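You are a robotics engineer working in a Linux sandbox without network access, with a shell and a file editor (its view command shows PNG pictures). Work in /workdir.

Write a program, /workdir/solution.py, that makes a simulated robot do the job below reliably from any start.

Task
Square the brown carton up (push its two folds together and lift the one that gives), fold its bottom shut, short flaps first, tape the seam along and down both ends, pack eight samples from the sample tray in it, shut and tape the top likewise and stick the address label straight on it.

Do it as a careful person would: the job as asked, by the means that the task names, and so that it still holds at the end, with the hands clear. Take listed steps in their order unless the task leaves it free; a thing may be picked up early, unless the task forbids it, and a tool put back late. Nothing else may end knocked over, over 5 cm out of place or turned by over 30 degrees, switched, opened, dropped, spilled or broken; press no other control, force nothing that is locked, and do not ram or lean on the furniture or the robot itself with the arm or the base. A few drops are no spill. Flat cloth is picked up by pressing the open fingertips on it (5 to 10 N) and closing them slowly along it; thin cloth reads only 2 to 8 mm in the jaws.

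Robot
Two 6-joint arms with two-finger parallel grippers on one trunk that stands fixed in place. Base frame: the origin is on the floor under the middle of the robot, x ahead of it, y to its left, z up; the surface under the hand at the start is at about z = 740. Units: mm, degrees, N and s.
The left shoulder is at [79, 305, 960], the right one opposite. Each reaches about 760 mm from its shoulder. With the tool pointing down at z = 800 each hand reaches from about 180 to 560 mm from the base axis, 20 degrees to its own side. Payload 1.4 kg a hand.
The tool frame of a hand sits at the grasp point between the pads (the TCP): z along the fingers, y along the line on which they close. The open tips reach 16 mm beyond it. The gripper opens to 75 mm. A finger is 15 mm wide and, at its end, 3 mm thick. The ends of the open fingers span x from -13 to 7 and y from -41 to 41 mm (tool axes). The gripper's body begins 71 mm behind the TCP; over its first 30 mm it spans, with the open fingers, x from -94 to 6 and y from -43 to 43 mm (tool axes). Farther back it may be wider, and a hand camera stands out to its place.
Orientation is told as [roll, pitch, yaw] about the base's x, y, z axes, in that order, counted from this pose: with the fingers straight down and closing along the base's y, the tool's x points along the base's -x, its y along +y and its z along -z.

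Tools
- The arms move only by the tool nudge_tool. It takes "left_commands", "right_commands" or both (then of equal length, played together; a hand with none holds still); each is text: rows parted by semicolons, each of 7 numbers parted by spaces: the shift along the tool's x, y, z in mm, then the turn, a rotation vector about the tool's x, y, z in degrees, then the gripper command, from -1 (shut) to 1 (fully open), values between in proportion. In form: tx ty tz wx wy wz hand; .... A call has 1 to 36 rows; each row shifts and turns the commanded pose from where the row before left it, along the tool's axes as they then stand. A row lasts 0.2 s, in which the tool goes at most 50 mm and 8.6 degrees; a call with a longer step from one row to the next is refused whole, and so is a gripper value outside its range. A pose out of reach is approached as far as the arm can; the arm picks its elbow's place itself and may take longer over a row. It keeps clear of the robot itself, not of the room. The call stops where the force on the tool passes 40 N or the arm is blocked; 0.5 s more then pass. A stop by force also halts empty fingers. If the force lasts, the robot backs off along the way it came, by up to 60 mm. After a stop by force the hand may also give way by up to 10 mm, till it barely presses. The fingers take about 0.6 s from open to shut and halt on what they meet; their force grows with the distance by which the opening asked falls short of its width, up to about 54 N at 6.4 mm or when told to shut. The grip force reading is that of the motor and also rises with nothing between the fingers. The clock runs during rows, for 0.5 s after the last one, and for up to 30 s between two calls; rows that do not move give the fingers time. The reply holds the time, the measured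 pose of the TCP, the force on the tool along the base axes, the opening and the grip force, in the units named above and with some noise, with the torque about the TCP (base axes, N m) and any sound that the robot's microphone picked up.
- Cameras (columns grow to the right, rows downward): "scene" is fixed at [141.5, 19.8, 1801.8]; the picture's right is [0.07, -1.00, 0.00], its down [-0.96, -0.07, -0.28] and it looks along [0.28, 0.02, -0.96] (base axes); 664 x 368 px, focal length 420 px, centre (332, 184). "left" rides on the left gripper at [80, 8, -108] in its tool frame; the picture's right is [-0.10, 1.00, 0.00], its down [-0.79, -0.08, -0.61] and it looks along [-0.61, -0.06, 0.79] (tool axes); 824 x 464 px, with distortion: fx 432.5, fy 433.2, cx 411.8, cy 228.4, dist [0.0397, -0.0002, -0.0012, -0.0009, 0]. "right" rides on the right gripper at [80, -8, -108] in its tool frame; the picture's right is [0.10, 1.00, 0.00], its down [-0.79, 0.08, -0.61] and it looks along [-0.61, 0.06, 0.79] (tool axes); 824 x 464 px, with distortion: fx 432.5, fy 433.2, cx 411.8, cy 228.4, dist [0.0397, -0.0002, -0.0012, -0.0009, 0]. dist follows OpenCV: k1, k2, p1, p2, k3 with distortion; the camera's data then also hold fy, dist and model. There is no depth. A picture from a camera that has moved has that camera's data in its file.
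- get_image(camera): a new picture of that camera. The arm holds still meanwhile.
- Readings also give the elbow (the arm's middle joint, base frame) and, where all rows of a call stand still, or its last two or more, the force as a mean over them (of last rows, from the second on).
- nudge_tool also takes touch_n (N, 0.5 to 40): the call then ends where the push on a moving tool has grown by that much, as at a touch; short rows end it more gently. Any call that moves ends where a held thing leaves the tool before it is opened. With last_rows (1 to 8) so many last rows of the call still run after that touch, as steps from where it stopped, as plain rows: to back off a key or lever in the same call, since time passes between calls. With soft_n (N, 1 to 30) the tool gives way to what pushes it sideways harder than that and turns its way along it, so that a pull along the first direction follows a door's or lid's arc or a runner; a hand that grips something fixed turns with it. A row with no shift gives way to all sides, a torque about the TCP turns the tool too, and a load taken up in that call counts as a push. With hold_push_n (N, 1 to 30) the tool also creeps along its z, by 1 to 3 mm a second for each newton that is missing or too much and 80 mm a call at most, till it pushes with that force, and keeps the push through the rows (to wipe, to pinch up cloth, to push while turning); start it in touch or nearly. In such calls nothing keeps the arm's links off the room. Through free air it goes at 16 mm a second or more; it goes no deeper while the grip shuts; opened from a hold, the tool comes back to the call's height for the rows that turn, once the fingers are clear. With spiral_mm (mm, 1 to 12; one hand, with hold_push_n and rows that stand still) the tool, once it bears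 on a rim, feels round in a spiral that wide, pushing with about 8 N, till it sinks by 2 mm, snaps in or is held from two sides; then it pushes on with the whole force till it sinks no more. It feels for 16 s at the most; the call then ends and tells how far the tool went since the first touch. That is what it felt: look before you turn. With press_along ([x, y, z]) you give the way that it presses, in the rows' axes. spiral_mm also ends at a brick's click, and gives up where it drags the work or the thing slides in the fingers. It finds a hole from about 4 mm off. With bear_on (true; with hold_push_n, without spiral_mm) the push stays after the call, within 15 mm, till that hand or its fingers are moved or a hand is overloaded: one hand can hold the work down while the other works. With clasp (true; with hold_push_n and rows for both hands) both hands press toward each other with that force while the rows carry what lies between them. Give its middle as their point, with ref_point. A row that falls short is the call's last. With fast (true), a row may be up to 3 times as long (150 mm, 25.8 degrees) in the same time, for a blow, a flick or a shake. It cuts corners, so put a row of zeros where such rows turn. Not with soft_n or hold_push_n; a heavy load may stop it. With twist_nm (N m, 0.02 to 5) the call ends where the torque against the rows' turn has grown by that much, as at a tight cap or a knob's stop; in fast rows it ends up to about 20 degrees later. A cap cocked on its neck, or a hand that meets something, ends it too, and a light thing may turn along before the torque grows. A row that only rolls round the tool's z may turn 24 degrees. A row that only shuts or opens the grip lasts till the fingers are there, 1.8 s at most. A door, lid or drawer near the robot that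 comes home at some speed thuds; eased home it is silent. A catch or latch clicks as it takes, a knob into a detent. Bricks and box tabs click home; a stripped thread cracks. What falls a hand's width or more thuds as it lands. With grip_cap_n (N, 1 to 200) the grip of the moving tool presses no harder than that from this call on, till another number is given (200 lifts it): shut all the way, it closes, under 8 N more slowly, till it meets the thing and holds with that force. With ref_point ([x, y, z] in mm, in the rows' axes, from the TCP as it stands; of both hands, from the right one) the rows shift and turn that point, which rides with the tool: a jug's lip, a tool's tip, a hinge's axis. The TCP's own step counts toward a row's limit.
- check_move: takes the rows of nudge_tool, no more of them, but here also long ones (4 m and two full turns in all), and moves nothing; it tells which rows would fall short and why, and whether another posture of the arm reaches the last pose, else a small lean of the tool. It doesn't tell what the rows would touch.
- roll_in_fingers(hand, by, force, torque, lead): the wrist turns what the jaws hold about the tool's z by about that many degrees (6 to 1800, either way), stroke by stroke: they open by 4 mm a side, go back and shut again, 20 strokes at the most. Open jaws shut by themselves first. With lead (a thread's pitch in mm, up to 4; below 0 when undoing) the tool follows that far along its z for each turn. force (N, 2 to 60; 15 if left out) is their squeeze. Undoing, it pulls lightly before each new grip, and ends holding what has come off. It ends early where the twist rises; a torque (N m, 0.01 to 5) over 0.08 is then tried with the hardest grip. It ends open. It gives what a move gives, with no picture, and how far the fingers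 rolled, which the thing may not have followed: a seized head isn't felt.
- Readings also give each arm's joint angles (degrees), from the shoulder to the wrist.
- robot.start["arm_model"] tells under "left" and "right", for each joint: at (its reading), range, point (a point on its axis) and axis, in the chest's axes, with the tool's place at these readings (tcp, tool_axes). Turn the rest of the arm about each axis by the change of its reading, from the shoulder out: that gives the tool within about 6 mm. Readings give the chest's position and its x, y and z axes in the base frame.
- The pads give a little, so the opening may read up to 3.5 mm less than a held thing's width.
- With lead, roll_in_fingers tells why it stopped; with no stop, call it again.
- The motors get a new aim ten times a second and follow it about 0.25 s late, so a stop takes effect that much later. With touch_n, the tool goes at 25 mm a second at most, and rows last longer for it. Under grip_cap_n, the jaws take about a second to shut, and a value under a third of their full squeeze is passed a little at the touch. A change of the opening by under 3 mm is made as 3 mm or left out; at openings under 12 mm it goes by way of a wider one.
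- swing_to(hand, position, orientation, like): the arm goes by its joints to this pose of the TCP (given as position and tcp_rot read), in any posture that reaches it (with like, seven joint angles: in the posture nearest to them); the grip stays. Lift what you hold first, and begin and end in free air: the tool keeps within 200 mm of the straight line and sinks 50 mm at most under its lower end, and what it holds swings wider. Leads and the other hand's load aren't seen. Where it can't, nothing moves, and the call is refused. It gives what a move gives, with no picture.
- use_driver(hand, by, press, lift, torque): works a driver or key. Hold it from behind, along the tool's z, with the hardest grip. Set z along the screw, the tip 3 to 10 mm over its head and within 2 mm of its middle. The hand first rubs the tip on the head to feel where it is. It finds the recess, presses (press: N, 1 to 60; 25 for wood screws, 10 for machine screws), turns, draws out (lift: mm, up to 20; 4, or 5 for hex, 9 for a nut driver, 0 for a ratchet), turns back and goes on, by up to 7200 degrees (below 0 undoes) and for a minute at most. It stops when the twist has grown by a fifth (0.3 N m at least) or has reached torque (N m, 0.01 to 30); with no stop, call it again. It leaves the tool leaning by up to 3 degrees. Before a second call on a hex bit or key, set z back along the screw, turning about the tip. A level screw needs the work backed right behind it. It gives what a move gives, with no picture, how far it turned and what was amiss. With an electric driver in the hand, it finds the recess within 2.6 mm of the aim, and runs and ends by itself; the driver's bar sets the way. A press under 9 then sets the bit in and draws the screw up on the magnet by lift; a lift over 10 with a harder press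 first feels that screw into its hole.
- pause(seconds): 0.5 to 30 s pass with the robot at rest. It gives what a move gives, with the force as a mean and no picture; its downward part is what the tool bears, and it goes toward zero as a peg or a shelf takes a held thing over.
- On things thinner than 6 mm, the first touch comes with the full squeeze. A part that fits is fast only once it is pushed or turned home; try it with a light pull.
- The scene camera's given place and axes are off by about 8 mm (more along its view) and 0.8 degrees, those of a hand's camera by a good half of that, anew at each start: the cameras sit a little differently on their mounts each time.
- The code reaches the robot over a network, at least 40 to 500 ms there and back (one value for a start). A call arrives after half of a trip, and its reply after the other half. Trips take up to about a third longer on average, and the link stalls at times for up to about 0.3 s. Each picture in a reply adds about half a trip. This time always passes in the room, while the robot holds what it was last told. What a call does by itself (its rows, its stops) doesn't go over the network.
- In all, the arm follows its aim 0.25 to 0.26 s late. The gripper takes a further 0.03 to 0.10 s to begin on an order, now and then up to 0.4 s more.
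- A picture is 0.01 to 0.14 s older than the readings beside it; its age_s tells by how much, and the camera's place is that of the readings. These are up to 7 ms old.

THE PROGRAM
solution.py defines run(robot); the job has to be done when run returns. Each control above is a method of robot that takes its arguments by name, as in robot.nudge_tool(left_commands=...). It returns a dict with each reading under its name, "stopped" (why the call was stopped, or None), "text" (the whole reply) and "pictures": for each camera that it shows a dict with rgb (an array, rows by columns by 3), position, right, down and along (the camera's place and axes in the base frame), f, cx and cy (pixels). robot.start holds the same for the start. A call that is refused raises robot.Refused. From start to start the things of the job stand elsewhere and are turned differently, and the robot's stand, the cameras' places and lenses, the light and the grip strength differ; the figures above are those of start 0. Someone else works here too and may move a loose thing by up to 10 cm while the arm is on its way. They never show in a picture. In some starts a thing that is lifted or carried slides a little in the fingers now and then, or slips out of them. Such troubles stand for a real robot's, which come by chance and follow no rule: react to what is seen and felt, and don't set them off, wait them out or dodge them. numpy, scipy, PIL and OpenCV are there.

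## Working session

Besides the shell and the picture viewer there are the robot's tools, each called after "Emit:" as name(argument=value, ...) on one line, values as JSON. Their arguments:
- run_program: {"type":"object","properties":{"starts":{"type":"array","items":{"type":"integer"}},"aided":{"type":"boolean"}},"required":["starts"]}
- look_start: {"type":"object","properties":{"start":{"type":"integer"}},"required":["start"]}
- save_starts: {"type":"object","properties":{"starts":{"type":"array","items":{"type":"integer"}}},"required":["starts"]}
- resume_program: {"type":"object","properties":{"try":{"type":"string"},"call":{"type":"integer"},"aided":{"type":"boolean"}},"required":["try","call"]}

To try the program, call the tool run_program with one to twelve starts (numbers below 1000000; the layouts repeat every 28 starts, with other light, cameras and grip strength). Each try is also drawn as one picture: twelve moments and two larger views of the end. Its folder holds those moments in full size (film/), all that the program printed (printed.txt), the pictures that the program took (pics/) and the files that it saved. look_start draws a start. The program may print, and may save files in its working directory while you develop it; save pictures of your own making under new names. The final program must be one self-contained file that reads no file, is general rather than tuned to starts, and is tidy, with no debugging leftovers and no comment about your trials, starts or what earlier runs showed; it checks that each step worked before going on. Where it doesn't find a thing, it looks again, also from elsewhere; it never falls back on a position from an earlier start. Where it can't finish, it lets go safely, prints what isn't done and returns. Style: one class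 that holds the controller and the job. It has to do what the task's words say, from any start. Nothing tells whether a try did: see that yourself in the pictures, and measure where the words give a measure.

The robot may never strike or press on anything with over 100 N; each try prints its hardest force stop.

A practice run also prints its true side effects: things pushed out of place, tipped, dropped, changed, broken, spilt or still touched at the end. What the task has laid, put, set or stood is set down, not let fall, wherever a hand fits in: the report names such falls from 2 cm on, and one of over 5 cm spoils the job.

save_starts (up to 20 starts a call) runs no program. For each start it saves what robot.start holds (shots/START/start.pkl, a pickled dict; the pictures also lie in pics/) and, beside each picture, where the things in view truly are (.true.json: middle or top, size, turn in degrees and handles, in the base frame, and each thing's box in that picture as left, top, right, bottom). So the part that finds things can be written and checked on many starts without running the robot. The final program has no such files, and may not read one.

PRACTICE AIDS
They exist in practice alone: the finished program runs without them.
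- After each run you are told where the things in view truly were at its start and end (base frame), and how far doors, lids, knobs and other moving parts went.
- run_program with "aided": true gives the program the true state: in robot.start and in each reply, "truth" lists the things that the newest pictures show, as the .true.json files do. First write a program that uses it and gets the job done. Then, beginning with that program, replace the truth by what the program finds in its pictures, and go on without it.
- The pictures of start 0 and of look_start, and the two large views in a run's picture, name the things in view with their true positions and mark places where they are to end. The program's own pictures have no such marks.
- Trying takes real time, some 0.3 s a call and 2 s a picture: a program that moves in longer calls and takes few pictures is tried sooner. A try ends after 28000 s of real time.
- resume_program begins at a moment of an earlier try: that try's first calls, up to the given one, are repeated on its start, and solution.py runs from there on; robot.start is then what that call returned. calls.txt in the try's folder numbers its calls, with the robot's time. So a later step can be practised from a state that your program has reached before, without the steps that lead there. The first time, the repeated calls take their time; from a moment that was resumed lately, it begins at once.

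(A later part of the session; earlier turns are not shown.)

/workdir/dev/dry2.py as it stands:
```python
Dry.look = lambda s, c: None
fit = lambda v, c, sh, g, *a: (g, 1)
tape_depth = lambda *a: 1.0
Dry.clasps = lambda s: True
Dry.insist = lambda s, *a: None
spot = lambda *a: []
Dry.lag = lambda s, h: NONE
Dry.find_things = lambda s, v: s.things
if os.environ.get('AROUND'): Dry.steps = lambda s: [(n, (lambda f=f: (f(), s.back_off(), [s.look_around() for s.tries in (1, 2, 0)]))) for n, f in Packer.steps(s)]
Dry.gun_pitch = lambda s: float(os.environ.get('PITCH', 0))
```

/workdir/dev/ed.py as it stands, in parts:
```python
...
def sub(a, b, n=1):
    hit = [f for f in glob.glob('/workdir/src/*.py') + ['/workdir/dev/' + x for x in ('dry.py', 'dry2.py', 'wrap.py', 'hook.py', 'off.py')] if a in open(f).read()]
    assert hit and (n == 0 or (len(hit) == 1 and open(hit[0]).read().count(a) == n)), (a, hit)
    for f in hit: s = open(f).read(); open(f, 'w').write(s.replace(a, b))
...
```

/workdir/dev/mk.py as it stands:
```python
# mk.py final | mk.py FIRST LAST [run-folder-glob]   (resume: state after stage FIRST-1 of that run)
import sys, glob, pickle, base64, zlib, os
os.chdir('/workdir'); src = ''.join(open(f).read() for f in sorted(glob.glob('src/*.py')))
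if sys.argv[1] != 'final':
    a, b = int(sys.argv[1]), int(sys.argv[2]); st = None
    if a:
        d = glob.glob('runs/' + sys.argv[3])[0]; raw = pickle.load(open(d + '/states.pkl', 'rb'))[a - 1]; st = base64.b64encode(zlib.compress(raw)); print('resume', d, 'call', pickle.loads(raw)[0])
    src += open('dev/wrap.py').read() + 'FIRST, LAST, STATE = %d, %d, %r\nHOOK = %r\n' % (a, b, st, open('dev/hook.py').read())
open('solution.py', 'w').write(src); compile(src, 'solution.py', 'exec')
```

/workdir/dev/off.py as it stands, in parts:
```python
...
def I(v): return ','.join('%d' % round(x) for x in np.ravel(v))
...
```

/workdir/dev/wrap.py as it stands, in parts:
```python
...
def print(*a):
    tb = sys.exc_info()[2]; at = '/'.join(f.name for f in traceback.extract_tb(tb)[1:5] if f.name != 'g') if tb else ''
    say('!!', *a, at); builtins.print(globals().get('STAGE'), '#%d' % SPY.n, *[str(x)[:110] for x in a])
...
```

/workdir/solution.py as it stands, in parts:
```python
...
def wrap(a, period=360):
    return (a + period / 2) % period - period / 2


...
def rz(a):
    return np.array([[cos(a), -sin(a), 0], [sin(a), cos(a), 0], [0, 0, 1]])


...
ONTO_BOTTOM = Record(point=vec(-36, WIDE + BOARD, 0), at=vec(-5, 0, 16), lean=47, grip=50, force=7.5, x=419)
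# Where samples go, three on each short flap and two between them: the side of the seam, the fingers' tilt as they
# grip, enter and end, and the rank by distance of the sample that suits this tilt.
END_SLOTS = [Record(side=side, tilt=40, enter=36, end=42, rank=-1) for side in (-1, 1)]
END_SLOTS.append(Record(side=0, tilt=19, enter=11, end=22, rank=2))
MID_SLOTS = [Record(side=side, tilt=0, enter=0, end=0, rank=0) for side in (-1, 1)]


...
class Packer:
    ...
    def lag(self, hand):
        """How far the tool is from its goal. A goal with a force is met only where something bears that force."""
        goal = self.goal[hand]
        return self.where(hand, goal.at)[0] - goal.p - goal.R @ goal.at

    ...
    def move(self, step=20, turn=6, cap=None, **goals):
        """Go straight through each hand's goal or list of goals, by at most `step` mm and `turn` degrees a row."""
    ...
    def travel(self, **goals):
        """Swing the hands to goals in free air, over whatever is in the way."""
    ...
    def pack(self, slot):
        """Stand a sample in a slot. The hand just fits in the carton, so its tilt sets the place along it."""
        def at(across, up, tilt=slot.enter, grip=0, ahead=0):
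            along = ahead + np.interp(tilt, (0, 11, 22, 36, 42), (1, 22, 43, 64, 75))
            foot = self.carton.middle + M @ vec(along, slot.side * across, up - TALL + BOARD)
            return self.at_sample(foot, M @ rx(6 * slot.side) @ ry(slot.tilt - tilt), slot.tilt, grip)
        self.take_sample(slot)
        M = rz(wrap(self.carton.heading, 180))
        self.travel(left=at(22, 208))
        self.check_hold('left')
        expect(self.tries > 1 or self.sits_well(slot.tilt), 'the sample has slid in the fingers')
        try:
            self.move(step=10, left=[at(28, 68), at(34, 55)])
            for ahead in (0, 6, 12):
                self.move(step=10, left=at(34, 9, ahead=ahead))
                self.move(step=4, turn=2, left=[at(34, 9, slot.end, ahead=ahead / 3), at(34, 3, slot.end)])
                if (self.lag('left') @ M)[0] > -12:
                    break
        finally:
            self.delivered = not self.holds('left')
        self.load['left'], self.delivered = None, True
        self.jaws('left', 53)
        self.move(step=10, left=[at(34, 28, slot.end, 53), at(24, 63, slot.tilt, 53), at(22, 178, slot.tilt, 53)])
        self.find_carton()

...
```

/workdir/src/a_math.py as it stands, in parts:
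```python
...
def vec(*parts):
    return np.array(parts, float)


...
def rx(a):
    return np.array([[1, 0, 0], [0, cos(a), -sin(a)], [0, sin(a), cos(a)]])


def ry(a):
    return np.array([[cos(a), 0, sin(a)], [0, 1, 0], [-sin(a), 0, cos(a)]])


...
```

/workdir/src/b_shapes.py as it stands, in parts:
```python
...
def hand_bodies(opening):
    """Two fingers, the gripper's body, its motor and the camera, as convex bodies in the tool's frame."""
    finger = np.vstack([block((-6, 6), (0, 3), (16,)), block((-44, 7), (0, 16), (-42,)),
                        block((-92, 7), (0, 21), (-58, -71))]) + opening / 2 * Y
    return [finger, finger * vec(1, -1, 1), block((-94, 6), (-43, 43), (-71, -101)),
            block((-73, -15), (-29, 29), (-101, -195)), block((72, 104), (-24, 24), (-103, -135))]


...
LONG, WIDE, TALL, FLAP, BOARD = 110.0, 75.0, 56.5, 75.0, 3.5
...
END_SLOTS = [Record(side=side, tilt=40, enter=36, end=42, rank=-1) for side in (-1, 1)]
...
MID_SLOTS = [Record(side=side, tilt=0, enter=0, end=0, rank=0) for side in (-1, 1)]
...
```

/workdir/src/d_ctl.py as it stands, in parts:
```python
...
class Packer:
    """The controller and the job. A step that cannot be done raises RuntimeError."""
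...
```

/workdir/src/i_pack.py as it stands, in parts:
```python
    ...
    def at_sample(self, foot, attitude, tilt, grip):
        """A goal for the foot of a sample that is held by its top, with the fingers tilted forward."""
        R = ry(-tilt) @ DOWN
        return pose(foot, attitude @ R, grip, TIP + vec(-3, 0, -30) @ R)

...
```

```bash
cd /workdir && ls runs | tail -40; cat dev/wrap.py; cat dev/hook.py; cat dev/ed.py; cat dev/third.py; cat dev/off.py
```

```text
092_start794409
092_start822955
092_start841720
092_start876902
092_start879789
092_start8826
093_start244170
093_start563880
093_start794409
094_start244170
094_start563880
094_start794409
095_start563880
095_start794409
096_start244170
096_start34
096_start37
096_start44
096_start49
096_start563880
096_start794409
096_start85
097_start244170
098_start244170
099_start244170
100_start563880
101_start119644
101_start164278
101_start182061
101_start245479
101_start271736
101_start371799
101_start475661
101_start503628
101_start513122
101_start650062
102_start119644
102_start164278
102_start650062
x024


# ---------------- development harness (not in the final file)
import pickle, base64, zlib, traceback, time, sys
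np.set_printoptions(precision=1, suppress=True, linewidth=190)
def I(v): return ','.join('%d' % round(x) for x in np.ravel(v))
def F1(v): return ','.join('%.1f' % x for x in np.ravel(v))
LOG = open('log.txt', 'w')
def say(*a): builtins.print(*a, file=LOG); LOG.flush()
class Spy:
    def __init__(s, robot, n): s.r, s.n, s.start, s.Refused, s.truth, s.data = robot, n, robot.start, robot.Refused, robot.start.get('truth', []), []
    def __getattr__(s, k):
        def f(**kw):
            r = getattr(s.r, k)(**kw); s.n += 1; s.truth = r.get('truth', s.truth)
            fr = [x for x in traceback.extract_stack()[:-1] if x.name not in ('play', 'move', 'travel', '<module>', 'wait', 'look', '<listcomp>', 'g', '<lambda>', 'jaws', 'both')][-1]
            j = s.job; d = dict(n=s.n, call=k, at='%s:%d' % (fr.name, fr.lineno), r={a: b for a, b in r.items() if a != 'pictures'}, cam=kw.get('camera'), hands=[h for h in HANDS if h + '_commands' in kw or kw.get('hand') == h], sent=dict(j.sent), goal={h: vars(g) for h, g in j.goal.items()})
            if k != 'get_image':
                j.reply = r; d['where'] = {h: j.where(h, j.goal[h].at) for h in HANDS}
            s.data.append(d)
            return r
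        return f
    def T(s, name): return ([t for t in s.truth if t['name'].endswith(name)] + [None])[0]
import builtins
def print(*a):
    tb = sys.exc_info()[2]; at = '/'.join(f.name for f in traceback.extract_tb(tb)[1:5] if f.name != 'g') if tb else ''
    say('!!', *a, at); builtins.print(globals().get('STAGE'), '#%d' % SPY.n, *[str(x)[:110] for x in a])
def run(robot):
    state = pickle.loads(zlib.decompress(base64.b64decode(STATE))) if STATE else None
    spy = Spy(robot, state[0] if state else 0)
    if state:
        job = Packer.__new__(Packer); vars(job).update(state[1]); job.robot = spy
    else: job = Packer(spy)
    spy.job = job; states = {}; globals()['SPY'] = spy
    exec(HOOK, globals(), dict(job=job))
    try:
        for k, (name, step) in list(enumerate(job.steps()))[FIRST:LAST + 1]:
            say('== %d %s #%d t%.0f' % (k, getattr(step, 'func', step).__name__, spy.n, job.reply['time'])); globals()['STAGE'] = k; job.attempt(step)
            keep = {a: b for a, b in vars(job).items() if a not in ('robot', 'views', 'scene')}; keep['reply'] = {a: b for a, b in job.reply.items() if a not in ('pictures', 'truth')}
            states[k] = pickle.dumps((spy.n, keep)); pickle.dump(states, open('states.pkl', 'wb'))
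        say('== done #%d t%.0f' % (spy.n, job.reply['time'])); print('done')
    except Exception as e:
        msg = 'FAIL #%d %r %s' % (spy.n, e, [(f.name, f.lineno) for f in traceback.extract_tb(e.__traceback__)][1:6]); print(msg)
        for cam in ('scene',) + HANDS: spy.get_image(camera=cam)
    pickle.dump(spy.data, open('data.pkl', 'wb'))
def after(job, name, fn):
    old = getattr(Packer, name)
    def g(self, *a, **k):
        r = old(self, *a, **k)
        try: fn(self, r, *a)
        except Exception as e: say('hook', name, repr(e))
        return r
    g.__name__ = name; setattr(Packer, name, g)
def flaps(): return ' '.join('%s%s:%.0f' % (t['name'].split()[2][0], t['name'].split()[3][0], t['now']) for t in SPY.truth if t['name'].endswith(('flap', 'left wall')))
globals()['flaps'] = flaps
oldfit = fit
def fit2(*a, oldfit=oldfit, **k):
    r = oldfit(*a, **k); who = sys._getframe(1).f_code.co_name
    if who in ('take', 'press_label', 'gun_pitch', 'sits_well'): say('#%d %s fit' % (SPY.n, who), I(a[3]), F1(r[0] - a[3]), '%.2f' % r[1]); return r
    if a[1] != 'card': return r
    SPY.fits = getattr(SPY, '__dict__').get('fits', []) + [r[1]]; return r
globals()['fit'] = fit2
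def fc(j, r, *a):
    c = j.carton; t = SPY.T('brown carton')
    say('#%d carton' % SPY.n, I(c.middle), 'hd %.1f cor %.1f' % (c.heading, c.corner), I(c.upper), 'ok %.2f/%d' % (max(SPY.fits), len(SPY.fits)), '| T', t and (I(t['centre']), t['yaw']), flaps()); SPY.fits = []
after(job, 'find_carton', fc)
def sv(j, r): say('gun', F1(j.thing('gun')), 'label', F1(j.thing('label')), 'corr', I(j.corridor(450))); SPY.fits = []
after(job, 'survey', sv)
def troll(truth):
    T = lambda n: ([t for t in truth if t['name'].endswith(n)] + [None])[0]
    g, c = T('red tape gun'), T('brown carton')
    if not (g and c): return '-'
    hd = wrap(c['yaw'], 180); M = rz(hd); top = 927.5 if c['centre'][2] > 840 else 853.5
    C = vec(*c['centre'][:2], top + 3.5) - 76.75 * rz(c['yaw']) @ Y * (1 if c['centre'][2] < 840 else -1)
    a, b = (vec(*g['centre']) - C) @ M, (vec(*g['handles'][0]) - C) @ M; om = bearing((a[0] - b[0], b[2] - a[2])) + 10.4
    r = a + 140 * vec(cos(om), 0, -sin(om)) - 50 * vec(sin(om), 0, cos(om)); r[1] += (a[1] - b[1]) * 140 / 93
    return 'T om %.0f roller %s' % (om, I(r))
globals()['troll'] = troll
def rl(j, r, *a):
    c = SPY.T('brown carton'); M = rz(j.carton.heading)
    say('#%d roll' % SPY.n, I(a[-1]), 'rips', j.heard.count('rip'), 'lag', I(j.lag('right') @ M), 'F', I(np.array(j.reply['right_force']) @ M), 'snap' * j.heard.count('snap'), troll(SPY.truth), 'c', c and I([*c['centre'][:2], c['yaw']]), min([round(t['now']) for t in SPY.truth if t['name'].endswith('flap') and t['centre'][2] > 835] or [0]))
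after(job, 'roll', rl)
def tmid():
    c = SPY.T('brown carton')
    return c and (vec(*c['centre']) - 76.75 * rz(c['yaw']) @ Y * (1 if c['centre'][2] < 840 else -1), rz(wrap(c['yaw'], 180)), c['yaw'])
globals()['tmid'] = tmid
def jars():
    if not tmid(): return ''
    C, M, _ = tmid(); return ' '.join(I([*((vec(*t['centre']) - C) @ M)[:2], t['centre'][2]]) + ('/%d' % t['tilt'] if t.get('tilt', 0) > 2 else '') for t in SPY.truth if t['name'] == 'sample' and norm((vec(*t['centre']) - C)[:2]) < 125)
globals()['jars'] = jars
after(job, 'find_carton', lambda j, r, *a: jars() and say('   jars', jars()))
def lb(j, r, *a):
    t = SPY.T('address label')
    if t and tmid() and t['centre'][2] > 830: C, M, yaw = tmid(); say('   label', I((vec(*t['centre']) - C) @ M), 'yaw', wrap(t['yaw'] - yaw + 90, 180), t.get('tilt'), t.get('foot_top_z'))
after(job, 'find_carton', lb); after(job, 'press', lb)
def td(*a, old=tape_depth):
    r = old(*a); SPY.td = vars(SPY).get('td', []) + ['%.0f' % (1000 * r)]
    if len(SPY.td) == 14: say('   tape', *SPY.td[:8], '|', *SPY.td[8:11], '|', *SPY.td[11:]); SPY.td = []
    return r
globals()['tape_depth'] = td
def sp(views, name, tries=4, least=0.4, old=spot):
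    r = old(views, name, tries, least)
    if tries == 12: say('   count', ['%.2f' % fit(views, 'red', cap_shape, p, vec(10, 10, 5), 8)[1] for p in r])
    return r
globals()['spot'] = sp
def la(j, r): say('#%d around' % SPY.n, {k: [I(p) for p in v] for k, v in j.things.items() if v}, j.stray and (I(j.stray.middle), I(bearing(j.stray.attitude[:, 2])), I(j.stray.attitude[2, 2])), '| T', {(I(t['centre']), t['yaw'], t['tilt']) for c in SPY.data[-12:] for t in c['r'].get('truth', []) if t['name'] == 'sample' and t['centre'][2] < 769})
after(job, 'look_around', la)
import glob
def sub(a, b, n=1):
    hit = [f for f in glob.glob('/workdir/src/*.py') + ['/workdir/dev/' + x for x in ('dry.py', 'dry2.py', 'wrap.py', 'hook.py', 'off.py')] if a in open(f).read()]
    assert hit and (n == 0 or (len(hit) == 1 and open(hit[0]).read().count(a) == n)), (a, hit)
    for f in hit: s = open(f).read(); open(f, 'w').write(s.replace(a, b))
def redef(name, text):
    import re
    for f in glob.glob('/workdir/src/*.py'):
        s = open(f).read(); m = re.search(r'^( *)def %s\(.*\n(?:(?:\1 +.*)?\n)*' % name, s, re.M)
        if m:
            old = m.group(0); open(f, 'w').write(s.replace(old, (text.strip('\n') + old[len(old.rstrip('\n')):]) if text else '')); return
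    raise KeyError(name)
exec(open('/workdir/dev/off.py').read())
import re
step=sys.argv[1].split(',')
for g in sys.argv[2:]:
  for d in sorted(glob.glob('runs/'+g)):
    D=data(d); L=open(d+'/log.txt').read()
    for m in re.finditer(r'== (\d+) pack #(\d+) .*?(?===)',L,re.S):
        if m[1] not in step: continue
        n0=int(m[2]); cs=[c for c in D if c['n']>n0 and c['at'].startswith('pack')]; cs=[c for c in cs if c['n']<cs[0]['n']+8]; o=[]
        T=[t for c in D if c["n"]<=cs[-1]["n"]+9 for t in c["r"].get("truth",[]) if t["name"]=="brown carton"][-1]
        C=vec(*T['centre'])-76.75*rz(T['yaw'])@Y; M=rz(wrap(T['yaw'],180))
        for c in cs[1:]+[x for x in D if x['n']==cs[-1]['n']+3]:
            if 'where' in c: p,R=c['where']['left']; p=p+R@vec(0,0,-23)*0
            S=[t for t in c['r'].get('truth',[]) if t['name']=='sample']
            if c is cs[1]: ref=p+23*Z
            if not S: o.append('-'); continue
            t=min(S,key=lambda t:norm(vec(*t['centre'])-ref))
            if norm(vec(*t['centre'])-ref)>60: o.append('?'); continue
            F=vec(*c['r']['left_force'])@M if 'left_force' in c['r'] else NONE
            o.append('%s/%d'%(I([*((vec(*t['centre'])-C)@M)[:2],t['centre'][2]]),t.get('tilt',0))+(' [%s F%s]'%(I([*((p-C)@M)[:2],p[2]]),I(F)) if c in cs[1:3] else ''))
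        print(d[5:].replace('start','').ljust(10),m[1],' | '.join(o))
# offline helpers: load sources, replay pictures of a run
import glob, json, pickle, time, os, sys
os.chdir('/workdir'); exec(''.join(open(f).read() for f in sorted(glob.glob('src/*.py'))))
np.set_printoptions(precision=1, suppress=True, linewidth=190)
def I(v): return ','.join('%d' % round(x) for x in np.ravel(v))
def F1(v): return ','.join('%.1f' % x for x in np.ravel(v))
def folder(g): return sorted(glob.glob('runs/' + g))[-1]
def data(d): return pickle.load(open(d + '/data.pkl', 'rb'))
def shot(fn):
    j = json.load(open(fn[:-4] + '.json')); j['rgb'] = cv2.imread(fn)[..., ::-1]; j['position'] = np.array(j['position']); return j
class Replay:
    def __init__(s, d): s.d = d; s.start = pickle.load(open('shots/%d/start.pkl' % (int(d.split('start')[1]) % 28), 'rb'))
    def get_image(s, camera): return {'pictures': {camera: shot(s.fn)}}
def pics(d): return [f for f in sorted(glob.glob(d + '/pics/*.png')) if '/000_' not in f]
def views(job, files):
    out = []
    for fn in files:
        job.robot.fn = fn; v = job.look(fn.split('_')[-1][:-4]); v.fn = fn; out.append(v)
    return out
def sheet(ims, cols=3, w=500):
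    ims = [cv2.resize(np.ascontiguousarray(i), (w, w * 464 // 824), interpolation=cv2.INTER_AREA) for i in ims]
    while len(ims) % cols: ims.append(ims[0] * 0)
    cv2.imwrite('tmp/a.png', np.vstack([np.hstack(ims[i:i + cols]) for i in range(0, len(ims), cols)])[..., ::-1])
LAY = pickle.load(open('dev/layouts.pkl', 'rb'))
def draw(v, bodies, colour, reach=4):
    im = np.ascontiguousarray(v.rgb).copy(); r = outline(v, bodies, colour, reach)
    if r:
        for b in bodies: cv2.polylines(im, [cv2.convexHull(np.int32(project(v, b) * 8))], True, (0, 80, 255), 1, cv2.LINE_AA, 3)
        for p in r.found: cv2.circle(im, np.int32(p * 8), 16, (0, 255, 0), -1, cv2.LINE_AA, 3)
    return im
def state(d, k): return pickle.loads(pickle.load(open(d + '/states.pkl', 'rb'))[k])[1]
def gauge(st, start):
    "true -> gauge, 2D rigid, from the survey"
    l = LAY[start % 28]; J = np.array([x['centre'] if isinstance(x, dict) else x for x in l['samples']], float)[:, :2]; L = vec(*l['address label']['centre'][:2])
    A = np.array([J[norm(J - s).argmin()] for s in st['samples']] + [L] * 4); B = np.array(list(st['samples']) + [st['label'][:2]] * 4)
    H = (A - A.mean(0)).T @ (B - B.mean(0)); R = rz(bearing((H[0, 0] + H[1, 1], H[0, 1] - H[1, 0])))
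    return lambda p: R @ (vec(*p) - [*A.mean(0), 0]) + [*B.mean(0), 0]
def job_at(d, k):
    j = Packer.__new__(Packer); vars(j).update(state(d, k)); j.robot = Replay(d); return j
def views_at(j, d, test):
    D = data(d); G = [c for c in D if c['call'] == 'get_image']; out = []
    for c, f in zip(G, pics(d)[-len(G):]):
        if test(c):
            m = [x for x in D if x['n'] < c['n'] and 'where' in x][-1]; j.reply, j.sent = m['r'], m['sent']; out += views(j, [f])
    return out
def ncall(d, k): return pickle.loads(pickle.load(open(d + '/states.pkl', 'rb'))[k])[0]
```

```bash
cd /workdir && grep -n "^TIP\|TIP =" src/*.py && cat > tmp/geo.py <<'E'
exec(open('/workdir/dev/off.py').read())
j=Packer.__new__(Packer)
def at(slot,across,up,tilt,ahead=0):
    along = ahead + np.interp(tilt, (0, 11, 22, 36, 42), (1, 22, 43, 64, 75))
    foot=vec(along,slot.side*across,up)
    return j.at_sample(foot, rx(6*slot.side)@ry(slot.tilt-tilt), slot.tilt, 0)
for slot in (END_SLOTS[1],END_SLOTS[2],MID_SLOTS[1]):
  print('slot',vars(slot))
  for tilt,up in ((slot.enter,68),(slot.enter,55),(slot.enter,9),(slot.end,3)):
    g=at(slot,34,up,tilt)
    B=[g.p+b@g.R.T for b in hand_bodies(44)]
    foot=g.p+g.R@g.at
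    o=[]
    for n,b in zip(('fing','body','motor','cam'),(np.vstack(B[:2]),*B[2:])):
        a,c=b[b[:,0].argmax()],b[b[:,0].argmin()]
        o.append('%s max %s min %s low %s'%(n,I(a[[0,2]]),I(c[[0,2]]),I(b[b[:,2].argmin()][[0,2]])))
    print(' ',tilt,up,'foot',I(foot),' | '.join(o))
print('rim', 2*TALL-BOARD, 'flap top', 2*TALL-2*BOARD+FLAP)
E
python3 tmp/geo.py
```

```text
src/a_math.py:29:TIP = np.array([0, 0, 16.0])
slot {'side': 1, 'tilt': 40, 'enter': 36, 'end': 42, 'rank': -1}
  36 68 foot 64,34,68 fing max 100,213 min 12,166 low 64,91 | body max 94,218 min -5,184 low 13,160 | motor max 59,231 min -43,273 low 12,197 | cam max -59,149 min -104,156 low -85,130
  36 55 foot 64,34,55 fing max 100,200 min 12,153 low 64,78 | body max 94,205 min -5,171 low 13,147 | motor max 59,218 min -43,260 low 12,184 | cam max -59,136 min -104,143 low -85,117
  36 9 foot 64,34,9 fing max 100,154 min 12,107 low 64,32 | body max 94,159 min -5,125 low 13,101 | motor max 59,172 min -43,214 low 12,138 | cam max -59,90 min -104,97 low -85,71
  42 3 foot 75,34,3 fing max 96,151 min 14,95 low 72,26 | body max 89,155 min -6,111 low 14,89 | motor max 53,165 min -53,196 low 10,126 | cam max -56,70 min -101,73 low -80,49
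slot {'side': 0, 'tilt': 19, 'enter': 11, 'end': 22, 'rank': 2}
  11 68 foot 22,0,68 fing max 105,187 min 6,181 low 23,96 | body max 105,201 min 1,211 low 7,182 | motor max 78,226 min 4,307 low 22,215 | cam max -64,200 min -102,226 low -96,194
  11 55 foot 22,0,55 fing max 105,174 min 6,168 low 23,83 | body max 105,188 min 1,198 low 7,169 | motor max 78,213 min 4,294 low 22,202 | cam max -64,187 min -102,213 low -96,181
  11 9 foot 22,0,9 fing max 105,128 min 6,122 low 23,37 | body max 105,142 min 1,152 low 7,123 | motor max 78,167 min 4,248 low 22,156 | cam max -64,141 min -102,167 low -96,135
  22 3 foot 43,0,3 fing max 102,136 min 5,111 low 39,31 | body max 99,149 min -5,139 low 6,112 | motor max 68,169 min -21,234 low 15,147 | cam max -67,116 min -109,134 low -97,104
slot {'side': 1, 'tilt': 0, 'enter': 0, 'end': 0, 'rank': 0}
  0 68 foot 1,34,68 fing max 96,174 min -3,158 low 10,95 | body max 98,180 min -2,180 low 98,180 | motor max 77,211 min 19,211 low 77,211 | cam max -68,214 min -100,214 low -68,214
  0 55 foot 1,34,55 fing max 96,161 min -3,145 low 10,82 | body max 98,167 min -2,167 low 98,167 | motor max 77,198 min 19,198 low 77,198 | cam max -68,201 min -100,201 low -68,201
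  0 9 foot 1,34,9 fing max 96,115 min -3,99 low 10,36 | body max 98,121 min -2,121 low 98,121 | motor max 77,152 min 19,152 low 77,152 | cam max -68,155 min -100,155 low -68,155
  0 3 foot 1,34,3 fing max 96,109 min -3,93 low 10,30 | body max 98,115 min -2,115 low 98,115 | motor max 77,146 min 19,146 low 77,146 | cam max -68,149 min -100,149 low -68,149
rim 109.5 flap top 181.0
```

```bash
cd /workdir && python3 dev/slot.py 10,11,15,16,18,19 '102_start650062' ; python3 dev/third.py 12,17 '091_*' '096_*' 2>&1 | cut -c1-220
```

```text
102_start650062 10
   270 foot 61,-40,804 lag 0,1,4 F 0,-1,0 Qy 41 w44 T 66,-32,826/8 r0 b1
   271 foot 61,-40,758 lag 0,1,4 F 1,0,1 Qy 28 w44 T 67,-33,780/8 r0
   272 foot 72,-40,751 lag 0,1,2 F -2,0,0 Qy 63 w44 T 75,-33,773/7 
   273 foot 73,-37,750 lag 0,0,2 F -3,0,1 Qy -14 w53 T 77,-31,770/0 
   274 foot 70,-24,921 lag 1,2,-2 F 2,1,-1 Qy -42 w53 T 77,-31,770/0 r0 b1 f1
102_start650062 11
   317 foot 60,29,802 lag -1,1,2 F 0,0,0 Qy 28 w44 T 64,29,824/6 r0 f1
   318 foot 61,29,756 lag 0,0,1 F 0,-1,1 Qy 7 w44 T 66,29,777/6 r0
   319 foot 72,30,750 lag 0,1,2 F -3,0,1 Qy 41 w44 T 73,29,772/5 r0
   320 foot 72,29,749 lag -1,1,0 F 0,0,0 Qy 42 w53 T 74,30,770/0 r0
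   321 foot 70,17,919 lag 1,0,-4 F -1,1,-1 Qy -27 w53 T 74,30,770/0 r0 f1 b1 l1
102_start650062 15
   373 foot 64,-39,802 lag -2,0,1 F 1,0,0 Qy 35 w44 T 67,-32,825/7 l1 f1
   374 foot 65,-39,754 lag -1,0,0 F 0,0,1 Qy 63 w44 T 68,-33,778/7 l1
   375 foot 75,-39,750 lag -1,0,2 F 0,0,0 Qy 7 w44 T 76,-32,773/6 l1
   376 foot 76,-36,750 lag -1,0,2 F 1,0,0 Qy 0 w53 T 76,-31,770/0 l1
   377 foot 70,-24,918 lag -2,0,-6 F 0,1,0 Qy -34 w53 T 76,-31,770/0 l1 f1 b1 r-0
102_start650062 16
   389 foot 63,29,800 lag -3,0,-1 F 0,0,0 Qy -28 w44 T 69,29,823/7 l1 b1
   390 foot 63,29,755 lag -3,1,1 F 1,0,0 Qy 42 w44 T 68,30,778/7 
   391 foot 74,29,749 lag -3,0,1 F -2,-1,0 Qy 27 w44 T 76,29,772/7 
   392 foot 74,29,748 lag -3,0,0 F -2,1,1 Qy 35 w53 T 77,32,770/0 
   393 foot 71,16,918 lag -3,-1,-5 F -1,0,-2 Qy -14 w53 T 77,32,770/0 l1 b1 f1
091_56     12 -1,-27,778/8 [-1,-21,755 F-1,0,1] | 1,-43,772/3 [1,-42,750 F-1,0,0] | 1,-45,770/0 | 1,-45,770/0
091_56     17 26,-1,777/8 [17,-2,756 F-1,0,0] | 42,-1,771/3 [38,-1,749 F0,1,2] | 43,-1,770/0 | 43,-1,770/0
091_59     12 -4,-24,776/8 [-8,-14,760 F1,2,0] | -4,-40,770/2 [-7,-33,755 F0,-1,5] | -4,-41,770/0 | -4,-41,770/0
091_59     17 26,-1,777/8 [15,-6,763 F0,-1,0] | 44,-2,771/3 [35,-5,757 F0,0,0] | 45,-2,770/0 | 45,-2,770/0
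091_63     12 -1,-27,780/8 [-3,-25,757 F0,2,1] | -1,-44,773/3 [-1,-46,750 F-1,0,0] | -1,-46,770/0 | -1,-46,770/0
091_63     17 26,-2,778/6 [24,-3,754 F0,0,1] | 44,-1,773/4 [47,-2,749 F-1,0,1] | 45,-1,770/0 | 45,-1,770/0
091_64     12 -1,-26,775/7 [-4,-23,757 F0,1,0] | 0,-41,770/3 [-1,-42,753 F0,0,8] | 0,-42,770/0 | 0,-42,770/0
091_64     17 27,-1,778/8 [24,-3,754 F-1,-1,1] | 42,-1,771/3 [42,-2,746 F2,1,4] | 43,-1,770/0 | 43,-1,770/0
091_66     12 2,-24,776/8 [-4,-20,755 F-1,0,0] | 2,-39,770/3 [-3,-39,749 F0,2,3] | 2,-41,770/0 | 2,-41,770/0
091_66     17 25,3,779/8 [22,-2,756 F1,1,0] | 40,3,773/3 [41,-2,750 F1,0,0] | 42,3,770/0 | 42,3,770/0
091_69     12 -11,-28,779/8 [-19,-26,757 F0,0,0] | -11,-43,773/3 [-18,-46,750 F0,2,0] | -11,-44,770/1 | -11,-44,770/1
091_69     17 23,-1,779/8 [23,-7,757 F-1,1,0] | 38,-1,770/2 [42,-8,749 F1,0,1] | 40,-1,770/0 | 40,-1,770/0
091_75     12 -4,-30,778/8 [-18,-15,758 F0,-1,-1] | -4,-46,770/3 [-18,-35,750 F1,-2,3] | -4,-48,770/0 | -4,-48,770/0
091_75     17 26,-3,779/8 [9,-16,761 F0,0,-1] | 44,-2,773/3 [30,-14,755 F-1,0,1] | 44,-2,770/2 | 44,-2,770/2
091_78     12 -10,-26,779/8 [-23,-19,755 F-1,0,0] | -10,-42,774/2 [-23,-39,751 F0,3,3] | -10,-43,770/0 | ?
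091_78     17 22,-1,779/8 [14,-13,757 F0,0,1] | 39,0,772/3 [35,-12,749 F1,0,0] | 40,0,770/0 | 40,0,770/0
091_79     12 -8,-25,777/8 [-6,-23,758 F1,1,0] | -8,-43,772/3 [-7,-45,752 F-1,2,2] | -8,-44,770/0 | -8,-44,770/0
091_79     17 23,-1,779/8 [21,1,759 F0,0,0] | 39,0,771/3 [40,1,751 F1,1,0] | 40,-2,770/0 | 40,-2,770/0
091_83     12 -2,-27,778/8 [-4,-12,756 F-1,1,0] | -2,-44,772/3 [-3,-34,749 F0,-2,-1] | -3,-45,770/0 | -3,-45,770/0
091_83     17 26,-1,779/8 [12,-4,756 F1,0,2] | 40,0,770/3 [31,-1,747 F2,-1,3] | 42,0,770/0 | 42,0,770/0
096_244170 12 -7,-27,777/6 [-12,-20,756 F-1,0,0] | -6,-45,771/4 [-11,-42,749 F-1,1,6] | -6,-48,770/0 | -6,-48,770/0 | -6,-48,770/0
096_244170 17 21,-2,777/8 [16,-6,756 F-2,-1,0] | 20,-1,771/3 [16,-6,749 F-2,-1,13] | 14,-3,767/0 | 14,-3,767/0 | 14,-3,767/0
096_34     12 -5,-22,779/8 [-10,-19,757 F0,0,1] | -5,-41,771/3 [-10,-41,750 F0,-2,-1] | -4,-41,770/0 | -4,-41,770/0 | ?
096_34     17 22,-5,778/8 [19,-9,760 F0,0,1] | 41,-5,771/3 [43,-9,752 F0,0,1] | 42,-4,770/0 | 42,-4,770/0 | 42,-4,770/0
096_37     12 -3,-25,777/8 [-7,-15,758 F0,0,2] | -3,-46,771/3 [-8,-41,752 F-1,1,1] | -3,-48,770/0 | -3,-48,770/0 | -3,-48,770/0
096_37     17 25,-1,778/8 [14,-6,755 F0,0,-1] | 45,-1,772/3 [39,-6,749 F0,0,1] | 46,-1,770/0 | 46,-1,770/0 | 46,-1,770/0
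096_44     12 -4,-23,776/8 [-8,-12,756 F0,-1,0] | -2,-41,770/2 [-7,-34,750 F0,-1,6] | -3,-42,770/0 | -3,-42,770/0 | -3,-42,770/0
096_44     17 20,1,777/8 [10,-3,756 F0,-1,0] | 39,2,770/3 [33,-1,750 F-1,1,4] | 40,2,770/0 | 40,2,770/0 | 40,2,770/0
096_49     12 23,-2,778/8 [17,-3,757 F0,1,0] | 44,-2,771/3 [42,-3,749 F0,0,0] | 43,-1,770/1 | 43,-1,770/1 | 43,-1,770/1
096_49     17 27,-4,777/8 [21,-7,755 F-2,0,0] | 46,-5,772/3 [43,-5,749 F1,0,0] | 46,-3,770/0 | 46,-3,770/0 | 46,-3,770/0
096_563880 12 -12,-26,778/8 [-16,-12,757 F0,1,1] | -11,-44,771/3 [-15,-35,750 F0,-1,0] | -11,-46,770/1 | -11,-46,770/1 | -11,-46,770/1
096_563880 17 27,-3,776/9 [12,-8,756 F0,0,1] | 45,-3,771/2 [34,-7,750 F3,0,4] | 45,-3,770/0 | 45,-3,770/0 | 45,-3,770/0
096_794409 12 -11,-24,778/8 [-15,-21,757 F0,0,0] | -11,-41,770/3 [-14,-43,749 F0,-1,3] | -11,-43,770/0 | -11,-43,770/0 | -11,-43,770/0
096_794409 17 23,0,780/8 [24,-4,757 F-2,1,0] | 43,-1,774/3 [48,-4,751 F-2,1,2] | 45,-1,770/0 | 45,-1,770/0 | 45,-1,770/0
096_85     12 -2,-20,781/8 [-5,-19,759 F1,0,1] | -2,-39,771/3 [-4,-42,749 F0,0,-1] | -2,-41,770/0 | -2,-41,770/0 | -2,-41,770/0
096_85     17 21,-1,780/8 [20,-1,758 F1,0,1] | 40,0,772/3 [44,-1,750 F-2,0,0] | 42,0,770/0 | 42,0,770/0 | 42,0,770/0
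```

```bash
cd /workdir && cat > tmp/e.py <<'E'
exec(open('/workdir/dev/ed.py').read())
sub('''# Where samples go, three on each short flap and two between them: the side of the seam, the fingers' tilt as they
# grip, enter and end, and the rank by distance of the sample that suits this tilt.
END_SLOTS = [Record(side=side, tilt=40, enter=36, end=42, rank=-1) for side in (-1, 1)]
END_SLOTS.append(Record(side=0, tilt=19, enter=11, end=22, rank=2))
MID_SLOTS = [Record(side=side, tilt=0, enter=0, end=0, rank=0) for side in (-1, 1)]
''','''# Where samples go, three on each short flap and two between them: the side of the seam, the fingers' tilt as they
# grip, enter and end, the shift that takes the hand past the top flaps, and the rank by distance of the best sample.
END_SLOTS = [Record(side=side, tilt=40, enter=36, end=42, shift=0, rank=-1) for side in (-1, 1)]
END_SLOTS.append(Record(side=0, tilt=19, enter=11, end=22, shift=-5, rank=2))
MID_SLOTS = [Record(side=side, tilt=0, enter=0, end=0, shift=0, rank=0) for side in (-1, 1)]
''')
sub('''        M = rz(wrap(self.carton.heading, 180))
        self.travel(left=at(22, 208))
''','''        M, shift = rz(wrap(self.carton.heading, 180)), slot.shift
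        self.travel(left=at(22, 208, ahead=shift))
''')
sub('''            self.move(step=10, left=[at(28, 68), at(34, 55)])
''','''            for _ in range(3):
                self.move(step=10, left=[at(27, 78, ahead=shift), at(34, 55, ahead=shift)])
                drag = (self.lag('left') @ M)[0]
                if abs(drag) < 8:
                    break
                shift -= 5 * np.sign(drag)
''')
E
python3 tmp/e.py && python3 dev/mk.py 17 17 102_start650062 && cp solution.py tmp/s1.py
```

```text
resume runs/102_start650062 call 397
```

Emit:
resume_program(try="102_start650062", call=397, aided=true)

```text
start 650062: the program ran to its end; ended at 1085 s after 16 calls; force stops 0; side effects: none; picture: runs/103_start650062/film.png
truly, at the start (base frame, mm): brown carton middle [500.0, 49.0, 742.0], turned -90.0 degrees; sample middle [439.0, 376.0, 768.0], turned 60.0 degrees; brown carton inside top [450.0, 49.0, 818.0], turned -90.0 degrees; sample middle [551.0, 399.0, 768.0], turned 53.0 degrees; sample middle [630.0, 241.0, 768.0], turned 43.0 degrees; sample middle [488.0, 445.0, 768.0], turned 67.0 degrees; sample middle [615.0, 354.0, 768.0], turned 64.0 degrees; sample middle [566.0, 286.0, 768.0], turned 57.0 degrees; sample middle [503.0, 331.0, 768.0], turned 46.0 degrees; sample middle [678.0, 309.0, 768.0], turned 50.0 degrees; address label middle [535.0, -464.0, 820.0], turned -90.0 degrees; brown carton front bottom flap middle [406.0, 49.0, 742.0], turned to 0.0 degrees (shut 90.0, open 0.0); brown carton back bottom flap middle [406.0, -101.0, 751.0], turned to 0.0 degrees (shut 90.0, open 0.0); brown carton left bottom flap middle [410.0, 84.0, 748.0], turned to 0.0 degrees (shut 90.0, open 0.0); brown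 carton right bottom flap middle [410.0, -136.0, 744.0], turned to -0.0 degrees (shut 90.0, open 0.0); brown carton back wall middle [500.0, -101.0, 751.0], turned to 178.0 degrees (shut 90.0, open 0.0)
truly, at the end (base frame, mm): brown carton middle [324.0, -64.0, 797.0], turned 134.0 degrees; sample middle [350.0, 66.0, 770.0], turned -174.0 degrees; brown carton inside top [379.0, -11.0, 748.0], turned 134.0 degrees; sample middle [303.0, 22.0, 770.0], turned -177.0 degrees; sample middle [350.0, 21.0, 770.0], turned -178.0 degrees; sample middle [411.0, -88.0, 770.0], turned 13.0 degrees; sample middle [456.0, -44.0, 770.0], turned 13.0 degrees; sample middle [408.0, -44.0, 770.0], turned -5.0 degrees; sample middle [503.0, 331.0, 768.0], turned 46.0 degrees; address label middle [535.0, -464.0, 820.0], turned -90.0 degrees; sample middle [439.0, 376.0, 768.0], turned 60.0 degrees; brown carton right top flap middle [303.0, 69.0, 887.0], turned to -0.0 degrees (shut 90.0, open 0.0); brown carton front top flap middle [325.0, -64.0, 891.0], turned to 1.3 degrees (shut 90.0, open 0.0); brown carton right wall middle [303.0, 69.0, 797.0], turned to 90.9 degrees (shut 90.0, open 0.0); brown carton back top flap middle [436.0, 40.0, 891.0], turned to 1.0 degrees (shut 90.0, open 0.0); brown carton left top flap middle [457.0, -92.0, 887.0], turned to 1.2 degrees (shut 90.0, open 0.0)
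truly, parts that move: brown carton front bottom flap turns from 90 (shut) to 0 (open) degrees: 0 at the start, -7.5 to 90.3 on the way, 90.1 at the end; brown carton back bottom flap turns from 90 (shut) to 0 (open) degrees: 0 at the start, -0.2 to 90.3 on the way, 90.1 at the end; brown carton left bottom flap turns from 90 (shut) to 0 (open) degrees: 0 at the start, 0 to 142.4 on the way, 89.8 at the end; brown carton right bottom flap turns from 90 (shut) to 0 (open) degrees: -0 at the start, -0 to 141.6 on the way, 89.8 at the end; brown carton back wall turns from 90 (shut) to 0 (open) degrees: 178 at the start, 45 to 178 on the way, 89.1 at the end; brown carton left wall turns from 90 (shut) to 0 (open) degrees: 2 at the start, 2 to 103.7 on the way, 90.9 at the end; brown carton back top flap turns from 90 (shut) to 0 (open) degrees: 0 at the start, -0.4 to 9 on the way, 1 at the end; brown carton left top flap turns from 90 (shut) to 0 (open) degrees: 0 at the start, 0 to 3.8 on the way, 1.2 at the end
17 #413 done
```

```bash
cd /workdir && python3 dev/slot.py 17 '103_*'; python3 dev/mk.py 17 17 102_start164278
```

```text
103_start650062 17
   405 foot 17,-7,801 lag -1,-2,0 F 0,1,0 Qy 0 w44 T 26,-3,822/8 f1 b1 l1
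   406 foot 21,-7,755 lag -2,-2,1 F -3,0,-1 Qy 35 w44 T 30,-3,776/8 
   407 foot 40,-6,749 lag -5,-1,0 F 3,-1,4 Qy 111 w44 T 44,-2,770/3 
   408 foot 41,-6,748 lag -3,-1,0 F -1,0,2 Qy 28 w53 T 44,-2,770/2 
   409 foot 37,-6,922 lag -2,-1,-1 F -5,-1,-2 Qy 21 w53 T 44,-2,770/2 l1 f1 b1 r-0
resume runs/102_start164278 call 333
```

Emit:
resume_program(try="102_start164278", call=333, aided=true)

```text
start 164278: the program ran to its end; ended at 834 s after 16 calls; force stops 0; side effects: none; picture: runs/104_start164278/film.png
truly, at the start (base frame, mm): brown carton middle [465.0, 1.0, 742.0], turned -94.0 degrees; sample middle [322.0, 270.0, 768.0], turned 96.0 degrees; brown carton inside top [416.0, 4.0, 818.0], turned -94.0 degrees; sample middle [400.0, 355.0, 768.0], turned 88.0 degrees; sample middle [322.0, 354.0, 768.0], turned 103.0 degrees; sample middle [400.0, 271.0, 768.0], turned 81.0 degrees; sample middle [556.0, 356.0, 768.0], turned 85.0 degrees; sample middle [556.0, 272.0, 768.0], turned 78.0 degrees; sample middle [478.0, 271.0, 768.0], turned 93.0 degrees; sample middle [478.0, 355.0, 768.0], turned 100.0 degrees; address label middle [485.0, -514.0, 820.0], turned -90.0 degrees; brown carton front bottom flap middle [371.0, 7.0, 742.0], turned to 0.0 degrees (shut 90.0, open 0.0); brown carton left bottom flap middle [378.0, 41.0, 748.0], turned to 0.0 degrees (shut 90.0, open 0.0); brown carton back bottom flap middle [362.0, -143.0, 751.0], turned to 0.0 degrees (shut 90.0, open 0.0); sample tray middle [439.0, 313.0, 746.0], turned 91.0 degrees; brown carton left wall middle [467.0, 36.0, 748.0], turned to 2.0 degrees (shut 90.0, open 0.0)
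truly, at the end (base frame, mm): brown carton middle [317.0, -65.0, 797.0], turned 133.0 degrees; sample middle [405.0, -92.0, 770.0], turned 41.0 degrees; sample middle [450.0, -51.0, 770.0], turned 49.0 degrees; sample middle [402.0, -48.0, 770.0], turned 32.0 degrees; sample middle [322.0, 270.0, 768.0], turned 95.0 degrees; address label middle [485.0, -514.0, 820.0], turned -90.0 degrees; sample middle [322.0, 354.0, 768.0], turned 102.0 degrees; brown carton right top flap middle [297.0, 68.0, 887.0], turned to 0.0 degrees (shut 90.0, open 0.0); brown carton front top flap middle [318.0, -65.0, 891.0], turned to 1.4 degrees (shut 90.0, open 0.0); brown carton right wall middle [298.0, 68.0, 797.0], turned to 90.5 degrees (shut 90.0, open 0.0); brown carton back top flap middle [430.0, 38.0, 891.0], turned to 1.2 degrees (shut 90.0, open 0.0); brown carton left top flap middle [450.0, -95.0, 887.0], turned to 1.2 degrees (shut 90.0, open 0.0); brown carton back wall middle [431.0, 38.0, 797.0], turned to 89.5 degrees (shut 90.0, open 0.0); brown carton left wall middle [450.0, -95.0, 797.0], turned to 90.5 degrees (shut 90.0, open 0.0); brown carton front bottom flap middle [345.0, -39.0, 742.0], turned to 90.2 degrees (shut 90.0, open 0.0); brown carton back bottom flap middle [403.0, 12.0, 742.0], turned to 90.1 degrees (shut 90.0, open 0.0)
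truly, parts that move: brown carton front bottom flap turns from 90 (shut) to 0 (open) degrees: 0 at the start, -12.1 to 90.3 on the way, 90.2 at the end; brown carton left bottom flap turns from 90 (shut) to 0 (open) degrees: 0 at the start, 0 to 140 on the way, 89.8 at the end; brown carton back bottom flap turns from 90 (shut) to 0 (open) degrees: 0 at the start, -0.3 to 90.3 on the way, 90.1 at the end; brown carton left wall turns from 90 (shut) to 0 (open) degrees: 2 at the start, 2 to 104.3 on the way, 90.5 at the end; brown carton back wall turns from 90 (shut) to 0 (open) degrees: 178 at the start, 45 to 178 on the way, 89.5 at the end; brown carton back top flap turns from 90 (shut) to 0 (open) degrees: 0 at the start, 0 to 9.9 on the way, 1.2 at the end; brown carton left top flap turns from 90 (shut) to 0 (open) degrees: 0 at the start, 0 to 2.7 on the way, 1.2 at the end; brown carton front top flap turns from 90 (shut) to 0 (open) degrees: 0 at the start, -0.8 to 9.5 on the way, 1.4 at the end
17 #349 done
```

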